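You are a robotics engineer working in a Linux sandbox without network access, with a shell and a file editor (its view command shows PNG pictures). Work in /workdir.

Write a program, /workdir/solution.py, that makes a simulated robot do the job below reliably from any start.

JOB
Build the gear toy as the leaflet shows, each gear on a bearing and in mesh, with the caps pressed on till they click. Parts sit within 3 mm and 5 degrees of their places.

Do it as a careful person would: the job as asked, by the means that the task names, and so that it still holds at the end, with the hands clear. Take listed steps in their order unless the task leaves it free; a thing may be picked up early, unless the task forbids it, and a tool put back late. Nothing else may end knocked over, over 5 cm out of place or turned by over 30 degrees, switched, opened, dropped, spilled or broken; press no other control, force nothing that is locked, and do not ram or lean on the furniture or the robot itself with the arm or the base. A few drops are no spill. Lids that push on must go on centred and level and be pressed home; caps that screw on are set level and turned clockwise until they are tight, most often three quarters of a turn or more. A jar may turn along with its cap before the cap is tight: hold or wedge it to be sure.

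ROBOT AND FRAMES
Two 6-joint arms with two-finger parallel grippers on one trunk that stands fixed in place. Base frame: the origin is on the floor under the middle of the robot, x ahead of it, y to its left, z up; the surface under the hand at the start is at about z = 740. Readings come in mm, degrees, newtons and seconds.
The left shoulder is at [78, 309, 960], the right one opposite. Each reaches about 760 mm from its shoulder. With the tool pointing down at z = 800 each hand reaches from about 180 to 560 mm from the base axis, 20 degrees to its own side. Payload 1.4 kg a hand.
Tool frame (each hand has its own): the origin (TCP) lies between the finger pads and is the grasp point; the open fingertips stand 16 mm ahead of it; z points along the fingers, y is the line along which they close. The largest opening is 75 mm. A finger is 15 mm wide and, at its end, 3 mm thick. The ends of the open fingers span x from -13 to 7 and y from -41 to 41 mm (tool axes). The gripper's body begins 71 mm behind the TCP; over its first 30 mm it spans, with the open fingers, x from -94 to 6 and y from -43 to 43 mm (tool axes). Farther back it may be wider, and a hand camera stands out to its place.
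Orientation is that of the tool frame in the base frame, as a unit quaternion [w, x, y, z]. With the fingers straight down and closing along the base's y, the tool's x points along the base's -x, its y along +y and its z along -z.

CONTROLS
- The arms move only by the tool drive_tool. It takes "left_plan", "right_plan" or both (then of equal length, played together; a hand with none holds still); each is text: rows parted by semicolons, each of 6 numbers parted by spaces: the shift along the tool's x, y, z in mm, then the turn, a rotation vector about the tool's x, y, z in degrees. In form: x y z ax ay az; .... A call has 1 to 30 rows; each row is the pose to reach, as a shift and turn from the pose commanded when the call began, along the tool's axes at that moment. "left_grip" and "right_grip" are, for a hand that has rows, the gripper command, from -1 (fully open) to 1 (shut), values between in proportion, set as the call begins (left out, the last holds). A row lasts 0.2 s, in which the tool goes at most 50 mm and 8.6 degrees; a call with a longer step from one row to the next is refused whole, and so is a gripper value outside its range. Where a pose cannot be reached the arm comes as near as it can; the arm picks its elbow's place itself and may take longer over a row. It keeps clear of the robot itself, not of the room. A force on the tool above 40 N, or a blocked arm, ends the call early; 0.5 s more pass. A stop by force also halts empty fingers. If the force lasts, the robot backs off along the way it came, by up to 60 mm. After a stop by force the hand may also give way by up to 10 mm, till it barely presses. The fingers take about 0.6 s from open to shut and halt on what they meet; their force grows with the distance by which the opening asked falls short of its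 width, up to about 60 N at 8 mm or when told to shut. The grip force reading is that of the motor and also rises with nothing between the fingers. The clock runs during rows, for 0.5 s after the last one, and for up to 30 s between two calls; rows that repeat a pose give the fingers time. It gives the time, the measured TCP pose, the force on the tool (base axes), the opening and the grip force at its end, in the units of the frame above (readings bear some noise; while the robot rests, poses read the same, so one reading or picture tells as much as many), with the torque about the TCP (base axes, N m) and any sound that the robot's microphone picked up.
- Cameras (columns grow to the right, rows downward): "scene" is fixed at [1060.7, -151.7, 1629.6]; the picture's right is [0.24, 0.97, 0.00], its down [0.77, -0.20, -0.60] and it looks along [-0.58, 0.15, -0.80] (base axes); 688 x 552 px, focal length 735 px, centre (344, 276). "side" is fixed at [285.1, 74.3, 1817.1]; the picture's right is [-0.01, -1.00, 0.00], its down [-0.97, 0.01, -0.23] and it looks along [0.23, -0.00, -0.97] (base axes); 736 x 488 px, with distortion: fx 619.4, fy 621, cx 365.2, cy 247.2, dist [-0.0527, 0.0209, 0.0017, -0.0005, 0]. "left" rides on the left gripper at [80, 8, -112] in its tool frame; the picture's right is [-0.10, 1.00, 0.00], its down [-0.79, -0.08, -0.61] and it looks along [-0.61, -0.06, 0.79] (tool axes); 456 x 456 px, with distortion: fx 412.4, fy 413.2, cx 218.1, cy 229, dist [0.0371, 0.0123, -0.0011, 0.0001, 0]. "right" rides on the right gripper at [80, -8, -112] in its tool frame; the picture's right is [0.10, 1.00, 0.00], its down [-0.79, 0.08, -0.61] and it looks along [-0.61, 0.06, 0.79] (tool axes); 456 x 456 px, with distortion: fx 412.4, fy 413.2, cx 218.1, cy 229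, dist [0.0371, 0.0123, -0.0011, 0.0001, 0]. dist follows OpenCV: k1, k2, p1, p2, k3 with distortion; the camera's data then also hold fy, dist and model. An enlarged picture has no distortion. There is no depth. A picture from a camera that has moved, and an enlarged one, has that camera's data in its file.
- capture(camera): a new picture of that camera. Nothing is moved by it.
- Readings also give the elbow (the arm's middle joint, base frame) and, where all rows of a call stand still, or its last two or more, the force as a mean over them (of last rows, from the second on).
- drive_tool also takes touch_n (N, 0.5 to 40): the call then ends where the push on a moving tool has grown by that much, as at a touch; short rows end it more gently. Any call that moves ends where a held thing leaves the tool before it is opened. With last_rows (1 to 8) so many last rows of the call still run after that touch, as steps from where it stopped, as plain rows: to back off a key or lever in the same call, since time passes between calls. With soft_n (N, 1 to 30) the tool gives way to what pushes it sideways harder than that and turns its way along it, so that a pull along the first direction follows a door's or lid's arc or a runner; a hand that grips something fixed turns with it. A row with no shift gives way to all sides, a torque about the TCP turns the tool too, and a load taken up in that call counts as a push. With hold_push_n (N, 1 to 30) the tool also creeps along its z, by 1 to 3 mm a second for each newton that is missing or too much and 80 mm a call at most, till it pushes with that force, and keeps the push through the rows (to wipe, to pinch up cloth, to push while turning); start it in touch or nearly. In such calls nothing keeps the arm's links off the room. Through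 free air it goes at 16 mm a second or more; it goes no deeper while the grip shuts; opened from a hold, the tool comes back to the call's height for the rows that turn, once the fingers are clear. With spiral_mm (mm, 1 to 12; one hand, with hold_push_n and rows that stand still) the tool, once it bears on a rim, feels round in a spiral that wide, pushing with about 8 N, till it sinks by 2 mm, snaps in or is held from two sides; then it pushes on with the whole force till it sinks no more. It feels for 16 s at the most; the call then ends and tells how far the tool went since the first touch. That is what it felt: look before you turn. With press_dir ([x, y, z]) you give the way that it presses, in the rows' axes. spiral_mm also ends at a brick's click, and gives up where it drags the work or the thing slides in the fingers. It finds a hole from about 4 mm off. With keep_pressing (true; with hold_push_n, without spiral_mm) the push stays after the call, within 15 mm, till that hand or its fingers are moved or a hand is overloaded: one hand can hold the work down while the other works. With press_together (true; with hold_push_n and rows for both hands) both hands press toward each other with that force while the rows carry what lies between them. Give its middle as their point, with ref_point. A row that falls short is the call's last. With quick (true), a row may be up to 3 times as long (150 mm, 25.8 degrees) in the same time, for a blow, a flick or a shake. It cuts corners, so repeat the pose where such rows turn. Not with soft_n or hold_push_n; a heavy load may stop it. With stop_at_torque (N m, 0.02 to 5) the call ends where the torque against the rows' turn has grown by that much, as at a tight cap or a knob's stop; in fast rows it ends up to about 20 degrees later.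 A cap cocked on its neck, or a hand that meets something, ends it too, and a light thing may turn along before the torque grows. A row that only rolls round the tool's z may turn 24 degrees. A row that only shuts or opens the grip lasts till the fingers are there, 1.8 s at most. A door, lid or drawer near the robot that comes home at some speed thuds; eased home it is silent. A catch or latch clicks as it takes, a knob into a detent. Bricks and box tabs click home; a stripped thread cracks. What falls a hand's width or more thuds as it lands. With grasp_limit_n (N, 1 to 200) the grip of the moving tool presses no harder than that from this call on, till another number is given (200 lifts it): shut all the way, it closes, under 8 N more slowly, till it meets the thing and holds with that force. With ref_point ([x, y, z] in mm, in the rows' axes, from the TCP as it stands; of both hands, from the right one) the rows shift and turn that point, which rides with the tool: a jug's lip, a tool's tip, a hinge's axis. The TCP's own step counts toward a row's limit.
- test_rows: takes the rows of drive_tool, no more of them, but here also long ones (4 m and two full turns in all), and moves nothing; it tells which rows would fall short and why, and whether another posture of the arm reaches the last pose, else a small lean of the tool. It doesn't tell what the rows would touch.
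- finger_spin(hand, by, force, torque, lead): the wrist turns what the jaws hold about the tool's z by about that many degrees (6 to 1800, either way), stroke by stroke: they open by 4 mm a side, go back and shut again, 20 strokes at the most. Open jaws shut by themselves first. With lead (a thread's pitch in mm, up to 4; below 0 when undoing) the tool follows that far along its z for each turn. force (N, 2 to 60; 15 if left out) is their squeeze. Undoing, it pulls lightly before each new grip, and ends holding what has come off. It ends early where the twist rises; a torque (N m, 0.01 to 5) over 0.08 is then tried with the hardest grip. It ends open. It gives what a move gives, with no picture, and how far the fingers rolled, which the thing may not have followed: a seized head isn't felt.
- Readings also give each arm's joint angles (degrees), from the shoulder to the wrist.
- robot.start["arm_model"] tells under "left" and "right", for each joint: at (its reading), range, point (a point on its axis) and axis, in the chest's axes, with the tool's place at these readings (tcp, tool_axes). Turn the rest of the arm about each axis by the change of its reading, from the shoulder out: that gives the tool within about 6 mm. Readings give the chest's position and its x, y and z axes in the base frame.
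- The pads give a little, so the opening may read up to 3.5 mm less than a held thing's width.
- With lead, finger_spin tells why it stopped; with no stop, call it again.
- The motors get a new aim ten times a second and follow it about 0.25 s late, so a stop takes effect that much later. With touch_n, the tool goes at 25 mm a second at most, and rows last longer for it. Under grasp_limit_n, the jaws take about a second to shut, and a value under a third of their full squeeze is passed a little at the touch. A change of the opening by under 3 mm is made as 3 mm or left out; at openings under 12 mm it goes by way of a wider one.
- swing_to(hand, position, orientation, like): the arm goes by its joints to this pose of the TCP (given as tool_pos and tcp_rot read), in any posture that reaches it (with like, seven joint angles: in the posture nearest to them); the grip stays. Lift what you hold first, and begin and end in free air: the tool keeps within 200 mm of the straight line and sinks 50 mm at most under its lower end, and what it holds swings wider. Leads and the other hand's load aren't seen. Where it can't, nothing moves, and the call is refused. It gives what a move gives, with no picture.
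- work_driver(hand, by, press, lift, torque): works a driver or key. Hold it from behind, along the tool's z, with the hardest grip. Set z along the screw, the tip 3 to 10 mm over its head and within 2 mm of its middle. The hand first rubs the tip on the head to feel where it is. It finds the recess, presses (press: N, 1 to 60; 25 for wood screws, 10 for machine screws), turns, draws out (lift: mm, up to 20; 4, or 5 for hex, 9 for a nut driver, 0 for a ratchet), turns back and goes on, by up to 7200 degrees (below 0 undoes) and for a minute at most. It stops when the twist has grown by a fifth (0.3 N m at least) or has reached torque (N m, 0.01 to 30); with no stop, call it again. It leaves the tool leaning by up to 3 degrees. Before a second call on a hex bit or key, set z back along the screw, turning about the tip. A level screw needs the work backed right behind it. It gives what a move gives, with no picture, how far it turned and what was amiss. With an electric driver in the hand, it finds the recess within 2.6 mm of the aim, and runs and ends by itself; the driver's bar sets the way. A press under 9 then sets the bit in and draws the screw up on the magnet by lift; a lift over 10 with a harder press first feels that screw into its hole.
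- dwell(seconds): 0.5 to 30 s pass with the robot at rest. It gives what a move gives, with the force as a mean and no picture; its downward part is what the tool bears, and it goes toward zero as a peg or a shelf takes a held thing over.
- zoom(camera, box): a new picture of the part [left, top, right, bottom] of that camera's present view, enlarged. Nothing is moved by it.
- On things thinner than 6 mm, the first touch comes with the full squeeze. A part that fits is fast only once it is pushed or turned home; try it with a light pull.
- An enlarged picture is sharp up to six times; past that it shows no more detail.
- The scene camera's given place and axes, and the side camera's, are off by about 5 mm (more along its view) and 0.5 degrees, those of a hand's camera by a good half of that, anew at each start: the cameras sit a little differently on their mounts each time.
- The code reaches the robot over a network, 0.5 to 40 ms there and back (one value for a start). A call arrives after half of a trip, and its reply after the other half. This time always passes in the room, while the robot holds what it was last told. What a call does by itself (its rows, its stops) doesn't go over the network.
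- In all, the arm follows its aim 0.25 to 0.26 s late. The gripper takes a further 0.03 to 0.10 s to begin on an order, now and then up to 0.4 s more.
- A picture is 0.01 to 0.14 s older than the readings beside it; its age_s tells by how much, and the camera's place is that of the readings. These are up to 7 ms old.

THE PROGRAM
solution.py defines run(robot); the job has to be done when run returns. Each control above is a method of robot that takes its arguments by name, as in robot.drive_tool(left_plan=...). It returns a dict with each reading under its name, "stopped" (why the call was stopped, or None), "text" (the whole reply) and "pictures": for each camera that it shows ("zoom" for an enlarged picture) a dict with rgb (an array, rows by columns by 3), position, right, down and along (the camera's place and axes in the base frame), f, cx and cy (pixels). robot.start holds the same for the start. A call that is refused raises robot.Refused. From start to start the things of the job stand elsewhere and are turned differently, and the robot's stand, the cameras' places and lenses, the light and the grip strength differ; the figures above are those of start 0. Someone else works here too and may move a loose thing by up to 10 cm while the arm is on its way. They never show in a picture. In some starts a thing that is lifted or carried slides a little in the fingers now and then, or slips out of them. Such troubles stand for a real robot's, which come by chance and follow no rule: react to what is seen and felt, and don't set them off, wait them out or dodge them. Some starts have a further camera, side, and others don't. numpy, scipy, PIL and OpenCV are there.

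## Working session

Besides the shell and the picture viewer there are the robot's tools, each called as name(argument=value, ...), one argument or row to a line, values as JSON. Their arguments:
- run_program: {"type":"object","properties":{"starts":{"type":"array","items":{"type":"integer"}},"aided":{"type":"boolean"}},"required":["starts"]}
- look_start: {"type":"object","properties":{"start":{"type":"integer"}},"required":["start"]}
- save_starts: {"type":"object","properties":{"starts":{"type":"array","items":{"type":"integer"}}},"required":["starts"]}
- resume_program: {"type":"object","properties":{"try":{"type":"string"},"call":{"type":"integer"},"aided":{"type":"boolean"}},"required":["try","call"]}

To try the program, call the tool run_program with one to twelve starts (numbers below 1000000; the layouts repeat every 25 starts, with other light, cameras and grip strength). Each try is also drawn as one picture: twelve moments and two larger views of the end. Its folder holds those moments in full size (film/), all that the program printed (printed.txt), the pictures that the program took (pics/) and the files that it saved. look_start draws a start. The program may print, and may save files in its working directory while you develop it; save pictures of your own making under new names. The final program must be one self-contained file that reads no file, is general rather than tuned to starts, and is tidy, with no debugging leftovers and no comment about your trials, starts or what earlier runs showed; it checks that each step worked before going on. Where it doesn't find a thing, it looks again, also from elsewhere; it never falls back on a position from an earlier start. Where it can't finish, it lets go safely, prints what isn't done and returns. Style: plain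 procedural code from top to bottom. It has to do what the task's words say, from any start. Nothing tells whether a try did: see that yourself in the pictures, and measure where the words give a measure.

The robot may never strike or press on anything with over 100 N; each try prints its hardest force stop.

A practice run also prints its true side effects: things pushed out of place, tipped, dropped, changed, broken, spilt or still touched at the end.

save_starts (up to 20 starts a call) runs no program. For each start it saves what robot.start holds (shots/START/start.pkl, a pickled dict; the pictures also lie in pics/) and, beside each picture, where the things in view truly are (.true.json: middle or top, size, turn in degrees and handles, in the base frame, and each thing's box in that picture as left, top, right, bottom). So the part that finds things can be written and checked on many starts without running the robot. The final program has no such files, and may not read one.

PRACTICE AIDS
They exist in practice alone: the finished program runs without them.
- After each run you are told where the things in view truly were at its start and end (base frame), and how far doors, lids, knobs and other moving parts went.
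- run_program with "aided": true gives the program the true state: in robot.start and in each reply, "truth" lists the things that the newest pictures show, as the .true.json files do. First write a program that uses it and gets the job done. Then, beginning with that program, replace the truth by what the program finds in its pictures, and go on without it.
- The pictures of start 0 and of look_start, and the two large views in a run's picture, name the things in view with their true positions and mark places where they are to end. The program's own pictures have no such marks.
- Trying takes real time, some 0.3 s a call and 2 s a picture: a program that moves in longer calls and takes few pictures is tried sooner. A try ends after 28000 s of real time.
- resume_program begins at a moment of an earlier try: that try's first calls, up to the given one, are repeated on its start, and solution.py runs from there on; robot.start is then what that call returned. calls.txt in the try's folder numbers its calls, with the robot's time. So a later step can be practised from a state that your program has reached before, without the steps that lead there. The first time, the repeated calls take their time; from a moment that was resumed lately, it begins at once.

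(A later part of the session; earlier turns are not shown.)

```bash
cd /workdir; cat devlib.py full.py; cat tr.sh ed.py
```

```text
# development helpers, exec'd after the sources
import builtins,os,pickle,time,sys,traceback,copy
np.set_printoptions(precision=1,suppress=True,linewidth=190)
def draw(view,shape,T,others=(),im=None,col=(255,0,255),k=1.0):
    if im is None: im=cv2.resize(view['rgb'],None,fx=k,fy=k,interpolation=cv2.INTER_CUBIC)
    e=visible_edges(view,shape,T,others)
    for u in project(view,apply(T,e[:,:3])): cv2.circle(im,tuple(np.round((u+.5)*k-.5).astype(int).tolist()),1 if k>1.3 else 0,col,-1)
    return im
def slim(view): return {k:v for k,v in view.items() if k not in('fields','coarse','blockers')}
def fat(view): return dict(view,fields={},blockers=[(hand_shape(view['width']),view['tool'],0.5)])
LOG=[None];CALLS=[0];SIMT=[0.];T0=time.time();NPIC=[0];LAST=[None]
def log(*a):
    if LOG[0] is None: LOG[0]=open('log.txt','w')
    builtins.print(f'[{CALLS[0]} {SIMT[0]:.0f}s p{NPIC[0]}]',*[round(float(x),2) if isinstance(x,(float,np.floating)) else x for x in a],file=LOG[0],flush=True)
class Spy:
    def __init__(s,r): s.r=r;s.start=r.start;s.Refused=r.Refused
    def __getattr__(s,n):
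        f=getattr(s.r,n)
        def g(**k):
            CALLS[0]+=1;r=f(**k);SIMT[0]=r.get('t',SIMT[0]);NPIC[0]+=n=='zoom'
            if r.get('stopped'): log('STOPPED',r['stopped'])
            extra=[l for l in r['text'].split('\n') if any(w in l.lower() for w in ('sound','heard','click','thud','short','slip'))]
            if extra: log('TEXT',extra)
            LAST[0]=r
            return r
        return g
def bare(cell):
    c=dict(cell,pending=None);c['arms']={h:{k:v for k,v in a.items() if k!='robot'} for h,a in cell['arms'].items()};return c
def checkpoint(cell,name):
    pickle.dump((bare(cell),CALLS[0]),open(f'cp_{name}.pkl','wb'));log('CHECKPOINT',name,f'real {time.time()-T0:.0f}')
def restore(robot,path):
    cell,CALLS[0]=pickle.load(open(path,'rb'))
    cell.setdefault('phantoms',[]);cell['pending']=None
    for a in cell['arms'].values(): a['robot']=robot;a.setdefault('mishaps',[]);a.setdefault('shots',3);a['trim']=a['trim'][:3]*0
    for l in ('loose','fitted'):
        for p in cell[l]: p.update(KINDS[p['name']]);p.setdefault('moves',0);p.setdefault('looks',0)
    return cell
def wrap_fn(name,after):
    f=globals()[name]
    def g(*a,**k):
        t=time.process_time();r=f(*a,**k);after(r,time.process_time()-t,*a,**k);return r
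    globals()[name]=g
def tool_txt(T): return f'{T[:3,3]} yaw {heading(np.cross(T[:3,1],UP)):.0f} pitch {np.degrees(np.arctan2(T[:3,2]@unit(np.cross(T[:3,1],UP)),-T[2,2])):.0f}'
def part_txt(p): return f"{p['name']} {p['T'][:3,3]} lean {lean(p['T']):.0f} m {p['merit']:.2f}"
def hooks():
    os.makedirs('v',exist_ok=True)
    def keep(r,t,arm,*a):
        r['n']=NPIC[0];pickle.dump(dict(slim(r),hand=arm['hand'],mount=arm['mount'],rgb=cv2.imencode('.jpg',r['rgb'],[1,97])[1]),open(f'v/{NPIC[0]}.pkl','wb'))
    wrap_fn('picture',keep)
    wrap_fn('identify',lambda r,t,cell,view,P,names:log(' identify',P,names,'->',part_txt(r),f'cpu {t:.1f}'))
    wrap_fn('survey',lambda r,t,cell,*a:log('SURVEY missing',missing(cell),*['\n    '+part_txt(p) for p in cell['loose']]))
    wrap_fn('choose_move',lambda r,t,cell,parts,seat:log('PLAN',part_txt(r[0]),r[1]['hand'],tool_txt(r[2]),'goal',r[4] if isinstance(r[4],tuple) else 'seat',f'cpu {t:.1f}') if r else checkpoint(cell,'reach'))
    wrap_fn('pick',lambda r,t,cell,arm,part,*a:log(' picked',r,part_txt(part),'w',arm['width'],'G',part.get('G',np.eye(4))[:3,3]))
    def rec(kind,cell,arm,part,T,seat): RECS.append(dict(kind=kind,n=(NPIC[0]-1,NPIC[0]),base=cell['base'],T=T,name=part['name'],seat=seat,fitted=[(p['name'],p['seat']) for p in cell['fitted']]));pickle.dump(RECS,open('recs.pkl','wb'))
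    SC={}
    wrap_fn('refine',lambda r,t,views,shape,*a,**k:SC.__setitem__('toy' if 'hulls' in shape else 'part',max(r[1],0 if 'hulls' in shape else SC.get('part',0))))
    def sc(): s='sc %.2f %.2f'%(SC.get('toy',0),SC.get('part',0));SC.clear();return s
    def sighted(r,t,cell,arm,seat,*a):
        log('  sight',r,'tilt %.0f'%min(lean(inv(cell['base'])@held_pose(arm)),180-lean(inv(cell['base'])@held_pose(arm))),'F',arm['force'],'G',arm['held']['G'][:3,3],sc());rec('sight',cell,arm,arm['held'],held_pose(arm),seat)
    wrap_fn('sight',sighted)
    wrap_fn('fit_loose',lambda r,t,cell,view,kind,*a:'T' in kind and log('  look',r[0],'from plan',r[1][:3,3]-kind['T'][:3,3],'lean %.0f'%lean(r[1]),sc()[:0]))
    def recfit(r,t,cell,view,kind,P,others):
        FITS.append(dict(n=view['n'],name=kind['name'],look='T' in kind,P=P,merit=r[0],T=r[1],cell=small(cell)));pickle.dump(FITS[-1],open('fits.pkl','ab'))
    wrap_fn('fit_loose',recfit)
    wrap_fn('base_place',lambda r,t,cell:os.path.exists('cp_0.pkl') or checkpoint(cell,'0'))
    def seated(r,t,cell,arm,part,seat,rise):
        if r is None: return log(' NOSEAT',part['name'],rise,sc())
        log(' SEAT',part['name'],'rise',r[2,3]-seat[2,3],'felt',rise,'spin %.1f'%wrap(heading(r[:3,0])-heading(seat[:3,0]),WHEEL_PITCH),sc(),'base',cell['base'][:3,3],'%.0f'%heading(cell['base'][:3,0]));rec('seat',cell,arm,part,cell['base']@r,seat)
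    wrap_fn('find_on_axle',seated)
    f=press
    def pressing(cell,arm,seat,rise):
        TRACE[:]=[arm];r=f(cell,arm,seat,rise);log('  press',rise,'->',r,'Fz',*TRACE[1:],'end',arm['force']);TRACE[:]=[];return r
    globals()['press']=pressing
    wrap_fn('drive',lambda r,t,arm,*a,**k:TRACE and TRACE.append(int(arm['force'][2])))
    wrap_fn('plan_stroke',lambda r,t,cell,part:log('PLAN STROKE',part_txt(part),r and (r[0]['hand'],tool_txt(r[1]),r[2]),f'cpu {t:.1f}'))
    wrap_fn('slide_base',lambda r,t,cell,shift:log('SLID',shift))
    wrap_fn('find_toy',lambda r,t,cell,arm:log('TOY',cell['base'][:3,3],heading(cell['base'][:3,0]),sc()))
    wrap_fn('base_place',lambda r,t,cell:log('BASE',cell['base'][:3,3],heading(cell['base'][:3,0]),'goal',r[:3,3],'mat',cell['mat'][:3,3]))
    wrap_fn('find_ground',lambda r,t,cell:log('CAL',*[a['error'] for a in cell['arms'].values()],cell['table'],'res',np.sort([norm(offset(base_seen(a,s),cell['base'])[:3]) for a in cell['arms'].values() for s in a['sightings']])[::-1][:5],[len(a['sightings']) for a in cell['arms'].values()]))
    wrap_fn('thread',lambda r,t,cell,*a:checkpoint(cell,str(len(cell['fitted']))))
    g=Trouble.__init__
    def made(s,*a): g(s,*a);log('TROUBLE',*a,'at',' > '.join(f.name for f in traceback.extract_stack()[:-1] if f.name not in('g','<lambda>','persist','run','<module>','pressing','planning','_run_module_as_main','_run_code','made'))[-70:])
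    Trouble.__init__=made
RECS=[];TRACE=[];FITS=[]
def small(cell):
    return dict({k:cell[k] for k in('base','mat','table','pegs')},**{l:[{k:p[k] for k in('name','T','seat','merit') if k in p} for p in cell[l]] for l in('loose','fitted')})
def load_fits(run):
    f=open(f'/workdir/runs/{run}/fits.pkl','rb');out=[]
    try:
        while 1: out.append(pickle.load(f))
    except EOFError: pass
    for r in out:
        for l in('loose','fitted'):
            for p in r['cell'][l]: p.update(KINDS[p['name']])
    return out
def load_view(run,n):
    v=pickle.load(open(f'/workdir/runs/{run}/v/{n}.pkl','rb'));v['rgb']=cv2.imdecode(v['rgb'],1);return fat(v)

def trace():
    e=sys.exc_info();return 'EXC '+repr(e[1])+' at '+' > '.join(f'{f.name}:{f.lineno}' for f in traceback.extract_tb(e[2]) if f.name!='g')
real_run=run
def run(robot):
    robot=Spy(robot);hooks();said=[]
    globals()['print']=lambda *a:(said.append(' '.join(map(str,a))),log('PRINT',*a))
    try: real_run(robot)
    except Exception: log(trace());said.append(trace())
    log('END real %.0f'%(time.time()-T0));del globals()['print'];print(len(said)-1,said[-1][:200])
#!/bin/sh
for d in /workdir/runs/$1_start*; do echo == $(basename $d) sights $(grep -c sight $d/log.txt); grep -E 'TROUBLE|STOPPED|TOY|SLID|EXC|thud' $d/log.txt | sed 's/  */ /g; s/\[ /[/g; s/ sc .*//' | cut -c1-150; done
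def sub(f,a,b):
    f='/workdir/'+(f if '.' in f else 'src/'+[n for n in __import__('os').listdir('/workdir/src') if n.startswith(f+'_')][0])
    s=open(f).read();assert s.count(a)==1,(f,a,s.count(a));open(f,'w').write(s.replace(a,b))
```

```bash
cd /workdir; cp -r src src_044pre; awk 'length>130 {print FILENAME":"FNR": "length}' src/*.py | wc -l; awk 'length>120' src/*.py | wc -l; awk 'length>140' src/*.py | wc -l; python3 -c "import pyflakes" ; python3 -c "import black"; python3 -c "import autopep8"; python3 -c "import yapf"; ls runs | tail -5
```

```text
49
100
16
042_start2
042_start24
042_start3
042_start6
043_start3Traceback (most recent call last):
  File "<string>", line 1, in <module>
    import pyflakes
ModuleNotFoundError: No module named 'pyflakes'
Traceback (most recent call last):
  File "<string>", line 1, in <module>
    import black
ModuleNotFoundError: No module named 'black'
Traceback (most recent call last):
  File "<string>", line 1, in <module>
    import autopep8
ModuleNotFoundError: No module named 'autopep8'
Traceback (most recent call last):
  File "<string>", line 1, in <module>
    import yapf
ModuleNotFoundError: No module named 'yapf'
```

```bash
cd /workdir; awk 'length>130 {print FILENAME":"FNR": "$0}' src/*.py | sed 's/^src\///'; cat t_whole.py; cat t_rk.py
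```

```text
c_shapes.py:29:     shape["lines"] = [((*p, z), (*q, z), weight) for outline, z, weight in levels for p, q in zip(outline, np.roll(outline, 1, 0))]
c_shapes.py:96:             kind["bulk"] = [(0, 0, 29.5, -13, -5), (0, 0, kind["grip"] / 2, -5, 13)] + [(*HANDLE[:2], 4.5, -5, HANDLE[2])] * kind["crank"]
c_shapes.py:116:                 shape[key].append((*apply(part["seat"], (x, y, 0))[:2], r, *np.add(rest[:heights], part["seat"][2, 3]), *rest[heights:]))
c_shapes.py:125:     return dict(lines=[(*(np.add([p, q], (0, width / 2, 0)) * (1, side, 1)), weight) for p, q, weight in edges for side in (-1, 1)])
c_shapes.py:145:     pieces = [(piece, (4, 1, 5)) for piece in finger_pieces(width)[:2]] + [(piece, (6, 2, 3)) for piece in finger_pieces(width)[2:]]
d_vision.py:140:     scores = cv2.matchTemplate(np.ascontiguousarray(field[low[1]:high[1] + 2 * pad, low[0]:high[0] + 2 * pad]), template, cv2.TM_CCORR)
d_vision.py:184:     starts = sorted((s for T in guesses for s in best_shifts(view, shape, T, reach, others, max(1, tries // len(guesses)))), key=lambda s: -s[0])
e_motion.py:31:     arm.update(robot=robot, side=np.sign(arm["foot"][1]), error=np.zeros(9), trim=np.zeros(3), held=None, shots=1, sightings=[], mishaps=[],
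e_motion.py:32:                lens=dict(f=picture["f"], centre=np.array([picture["cx"], picture["cy"]]), size=np.array(picture["rgb"].shape[1::-1])))
e_motion.py:104:         raise Trouble("the %s arm did not get where it was sent (%s)" % (arm["hand"], reply["stopped"] or "%.0f mm short" % norm(miss)))
e_motion.py:137:     view = place_view(arm, dict(rgb=np.ascontiguousarray(shot["rgb"]), f=float(shot["f"]), centre=np.array([shot["cx"], shot["cy"]]) - 0.5,
f_calibrate.py:27:         fit = cv2.filter2D(dark, -1, template, borderType=cv2.BORDER_CONSTANT) - cv2.filter2D(np.maximum(-dark, 0), -1, np.abs(template), borderType=cv2.BORDER_CONSTANT)
f_calibrate.py:100:         return np.r_[np.concatenate(rows), x[4:] / np.tile([1, 1.5, 2, 4, 4, 4, 15, 15, 15, 0.3, 0.3, 0.3], 2), (base[2, 3] - cell["table"] - MAT_THICKNESS) / 6]
f_calibrate.py:102:     cell["base"] = unpack(least_squares(misses, np.r_[np.zeros(4), arms[0]["error"], np.zeros(3), arms[1]["error"], np.zeros(3)], loss="soft_l1").x)
f_calibrate.py:109:     yaw, pitch, roll, distance = (a.ravel() for a in np.meshgrid(toward + np.arange(-75, 76, 15), np.arange(-10, 46, 5), (-30, 0, 30), (280, 340, 400)))
f_calibrate.py:114:     good = (margin > 16) & (lowest > cell["table"] + 165) & (poses[:, 1, 3] * arm["side"] > -90) & (poses[:, 0, 3] > 260) & (poses[:, 0, 3] < 620)
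g_survey.py:39:     """For each pixel the number of the toy colour nearest in hue, or -1 where it is dark or has less than the least saturation."""
g_survey.py:52:     return np.array([apply(cell["base"] @ part["seat"], (0, 0, -5)) for part in cell["fitted"] if part["sort"] == "gear"]).reshape(-1, 3)
g_survey.py:74:     found = [(dict(solids=other["bulk"]), other["T"], 0.5) for other in cell["loose"] if other["radius"] + 6 < norm((other["T"][:3, 3] - P)[:2]) < 130]
g_survey.py:89:     return sum(cv2.filter2D(field[..., k], -1, np.float32(ring * wave(angle) / ring.sum())) for k, wave in enumerate((np.cos, np.sin)))
g_survey.py:104:             names = [colour + " gear"] * int(area > 1100) + [colour + " spacer"] * int(k > 0 and area < 1700) + ["bearing"] * int(k == 4 and area < 400)
g_survey.py:170:         return (np.mean(seal[..., 2] > 1.25 * seal[..., 0] + 5) if end_shows > 0.35 else 0.8) * np.mean(colour_classes(sample(10, end)) < 0)
g_survey.py:175:         return max(pale ** 3, 0.8 * in_hands_shade) * (0.7 if end_shows > 0.7 and (sample(1.5, end).mean() < 0.8 * face.mean()) != (end < 0) else 1.0)
g_survey.py:206:         T = grounded(cell, view, kind, search(view, shape, guesses, 10 + kind["radius"] / 2, sigma, others, 2 + len(turns) // 6)[0])
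g_survey.py:230:         if any(hidden(dict(solids=part["bulk"]), part["T"], 3.0, behind, eye)[0] for part in cell["loose"] if part["merit"] > SURE):
g_survey.py:233:         rivals = [other for other in cell["loose"] if norm(other["T"][:3, 3] - part["T"][:3, 3]) < 22 or (part["colour"] and other["name"] == part["name"])]
g_survey.py:268:     misses = [offset(base_seen(arm, sighting), cell["base"])[:3] for arm in cell["arms"].values() for sighting in arm["sightings"]]
h_plan.py:16:         pieces += [apply(cell["base"], np.c_[PLATE, np.full(len(PLATE), PLATE_TOP + 1)])] + bulk_points(BASE_SHAPE["solids"], cell["base"])
h_plan.py:17:         pieces += [piece for part in cell["fitted"] if part is not without for piece in bulk_points(part["bulk"], cell["base"] @ part["seat"])]
h_plan.py:23:     behind_mat = (x + GRID_ORIGIN[0] - cell["mat"][0, 3]) * cell["mat"][0, 0] + (y + GRID_ORIGIN[1] - cell["mat"][1, 3]) * cell["mat"][1, 0] - MAT_SIZE[0] / 2
h_plan.py:46:     cost = np.where(margin > 3 + spare, 25 / np.maximum(margin, 3) + (q[:, 4] / 45) ** 2 + (q[:, 5] / 90) ** 2 + ((q[:, 1:4].sum(1) - 80) / 30) ** 2, np.inf)
h_plan.py:71:         for chosen, width, cost in ((skew < 26, part["grip"], (skew / 12) ** 2), (skew > 74, part["height"], 6 + ((90 - skew) / 7) ** 2)):
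h_plan.py:73:             yield pose(centre + UP * np.maximum(floor + 2 + tip_drop(R) - centre[2], 0)[:, None] - R @ PAD, R), width, cost[chosen]
h_plan.py:83:             cost = np.where(np.abs(wrap(spin, 180)) < 35, np.abs(wrap(spin, 180)) / 35, np.inf) if part["crank"] else (wrap(spin, PINION_PITCH) / 6) ** 2
h_plan.py:145:         flips = [pose(landed[:, :3, 3] - R @ PAD + 4 * UP, R) for yaw in (heading(landed[:, :3, 2]) + way for way in upright_ways(part))
h_plan.py:153:     poses, cost = table_settings(cell, maps, arm, part, G, goal) if isinstance(goal, tuple) else axle_settings(cell, part, G, goal)
i_handle.py:27:     fits = [refine([local], shape, T, T, sigma, widths=(7, 5, 3, 2.5, 2)) for T in depths] + [search(local, shape, spun, 8, sigma)]
j_thread.py:14:         spin = line + 180 + WHEEL_PITCH / 2 - wrap(heading(before["seat"][:3, 0]) - line, PINION_PITCH) * WHEEL_PITCH / PINION_PITCH
j_thread.py:90:         home = arm["clicked"] if sort == "cap" else rise < 2 and push[2] > 26 if sort == "bearing" else rise < 0.5 or (rise < 3 and push[2] > 5)
j_thread.py:107:     """The part's pose in the base's frame if it shows up to so many mm above its seat, or perched askew at that height; else None."""
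j_thread.py:110:     straight = [(pose((0, 0, z), euler("Z", spin)), (0.4, 0.4, 3, 1, 1, 5)) for z in np.arange(0, rise + 8, 2.5) for spin in spins]
j_thread.py:111:     askew = [(pose((0, 0, rise), euler("ZYZ", way, 14, spin - way)), (2, 2, 3, 6, 6, 5)) for way in range(0, 360, 60) for spin in spins]
j_thread.py:121:     if score > (0.35 if part["sort"] == "gear" else 0.5) and likeness(view, part, T, others) > 0.4 and norm(found[:2]) < 1.2 + 2 * sigma[0]:
j_thread.py:133:             see_toy(cell, views, 10, [(dict(solids=part["bulk"]), cell["base"] @ shifted(seat, z * UP), 3.0) for z in np.arange(0, rise + 5, 6)])
j_thread.py:145:     """Presses the held part home and lets go. Notes how the hand held it, and returns how far above the seat it was felt to be."""
k_base.py:12:         poses = pose((max(start[0, 3] - back, 260), start[1, 3] + arm["side"] * aside, cell["table"] + 240), facing(0, np.arange(5, 50, 5)))
k_base.py:15:         fits = [fit_base_from_afar(view, near, reach, shape, held_blockers(arm)) for near, reach in (([start], 12), (guesses, 120))]
k_base.py:26:     places = start[:3, 3] + [(-back, aside, 0) for back in range(0, 200, 10) for aside in range(-140, 141, 10) if abs(aside) <= 0.7 * back]
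k_base.py:39:     """Takes the base by two neighbouring axles and slides it along the mat. The pair is chosen so that it swings square, if at all."""
import sys,glob,re
from solution import *
import solution as S
def layouts():
    d={}
    for f in sorted(glob.glob('runs/03[5-9]_start*/cp_0.pkl')+glob.glob('runs/04*_start*/cp_0.pkl')): d[int(re.search(r'start(\d+)',f)[1])%25]=f
    return dict(sorted(d.items()))
def place(cell,limit):
    start = cell["base"]
    places = start[:3, 3] + [(-back, aside, 0) for back in range(0, 200, 5) for aside in range(-140, 141, 5) if abs(aside) <= 0.7 * back and np.hypot(back,aside)<=limit]
    cost = np.max([norm((places - arm["foot"])[:, :2], axis=1) for arm in cell["arms"].values()], 0) + 0.5 * places[:, 0]
    rim = np.concatenate([np.linspace(p, q, 20) for p, q in zip(PLATE, np.roll(PLATE, 1, 0))])
    rim = np.c_[rim, np.full(len(rim), 1.0)]
    maps = height_maps(cell, toy=False)[2:]
    for P in places[np.argsort(cost)[:np.sum(cost < cost[0] - 25)]]:
        way = pose(np.linspace(start[:3, 3], P, 12)[2:], start[:3, :3])
        if clearance(maps, way, rim).min() > -5 and floor_at(cell, apply(way[-1], rim + 14 * np.sign(rim))).min() > cell["table"]:
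            return way[-1]
    return start
def simulate(cell):
    moves=0;tight=0;worst=99;fails=[]
    for name,axle in STEPS:
        for k in range(6):
            parts=[p for p in cell['loose'] if p['name']==name]
            if not parts: break
            parts.sort(key=lambda part: (part["merit"] < SURE, attitude(part["T"]), norm(part["T"][:3, 3] - cell["base"][:3, 3])))
            seat=seat_of(cell,name,axle);plan=choose_move(cell,parts,seat)
            if not plan: fails.append(name);forget(cell,parts[0]);break
            part,arm,grasp,width,goal=plan;moves+=1
            gap=clearance(height_maps(cell,part),grasp[None],hand_points(opening(part,width)))[:,0];tight+=gap[1]<0
            worst=min(worst,reach_margin(arm,grasp))
            forget(cell,part);G=in_hand(part,grasp,width);T,c=best_setting(cell,height_maps(cell),arm,part,G,width,goal)
            if goal is seat: worst=min(worst,reach_margin(arm,T));break
            L=T@G;ax=L[:3,2];a=attitude(L)
            R=turn_between(ax,UP*np.sign(ax[2]) if a!=90 else unit(ax*(1,1,0)))@L[:3,:3]
            cell['loose'].append(dict(part,T=settled(cell,part,pose(L[:3,3],R)),moves=part['moves']+1 if a==attitude(part['T']) else 1))
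        else: fails.append(name+'*')
        cell['fitted'].append(dict(KINDS[name],seat=seat_of(cell,name,axle)))
    return moves,int(tight),round(float(worst),1),fails
if __name__=='__main__':
    half=int(sys.argv[1])
    for n,f in layouts().items():
        if n%2!=half: continue
        out=[]
        for limit in map(float,sys.argv[2:]):
            cell=restore(None,f);b=cell['base'];cell['base']=place(cell,limit)
            out.append(f"{norm((cell['base']-b)[:3,3]):3.0f}mm {simulate(cell)}")
        print(n,b[:2,3].round(),' | '.join(out),flush=True)
from solution import *
cell=restore(None,'runs/043_start3/cp_reach.pkl');print([part_txt(p) for p in cell['loose']])
t=time.time();r=plan_stroke(cell,cell['loose'][0]);print(r[0]['hand'],tool_txt(r[1]),r[2],time.time()-t)
for n in [372]+list(range(446,495)):
    v=load_view('043_start3',n)
    if v['f']>500: continue
    for P,names in spots_on_gears(cell,v):
        k=3;uv=project(v,P);x0,y0=np.clip(uv-50,0,356).astype(int)
        z=dict(v,rgb=cv2.resize(v['rgb'][y0:y0+100,x0:x0+100],None,fx=k,fy=k,interpolation=cv2.INTER_CUBIC),f=v['f']*k,centre=(v['centre']+.5-(x0,y0))*k-.5,fields={});z.pop('coarse',None)
        p=identify(cell,z,P,names);print(n,apply(inv(cell['base']),P),part_txt(p),apply(inv(cell['base']),p['T'][:3,3]))
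        if p['merit']>.3: best=p
c=dict(cell,loose=cell['loose']+[best]);r=plan_move(c,best,None,0.) or plan_move(c,best,None,-2.);print(r and (r[1]['hand'],tool_txt(r[2]),r[3],r[4]))
r=plan_stroke(c,best);print(r and (r[0]['hand'],tool_txt(r[1]),r[2]))
```

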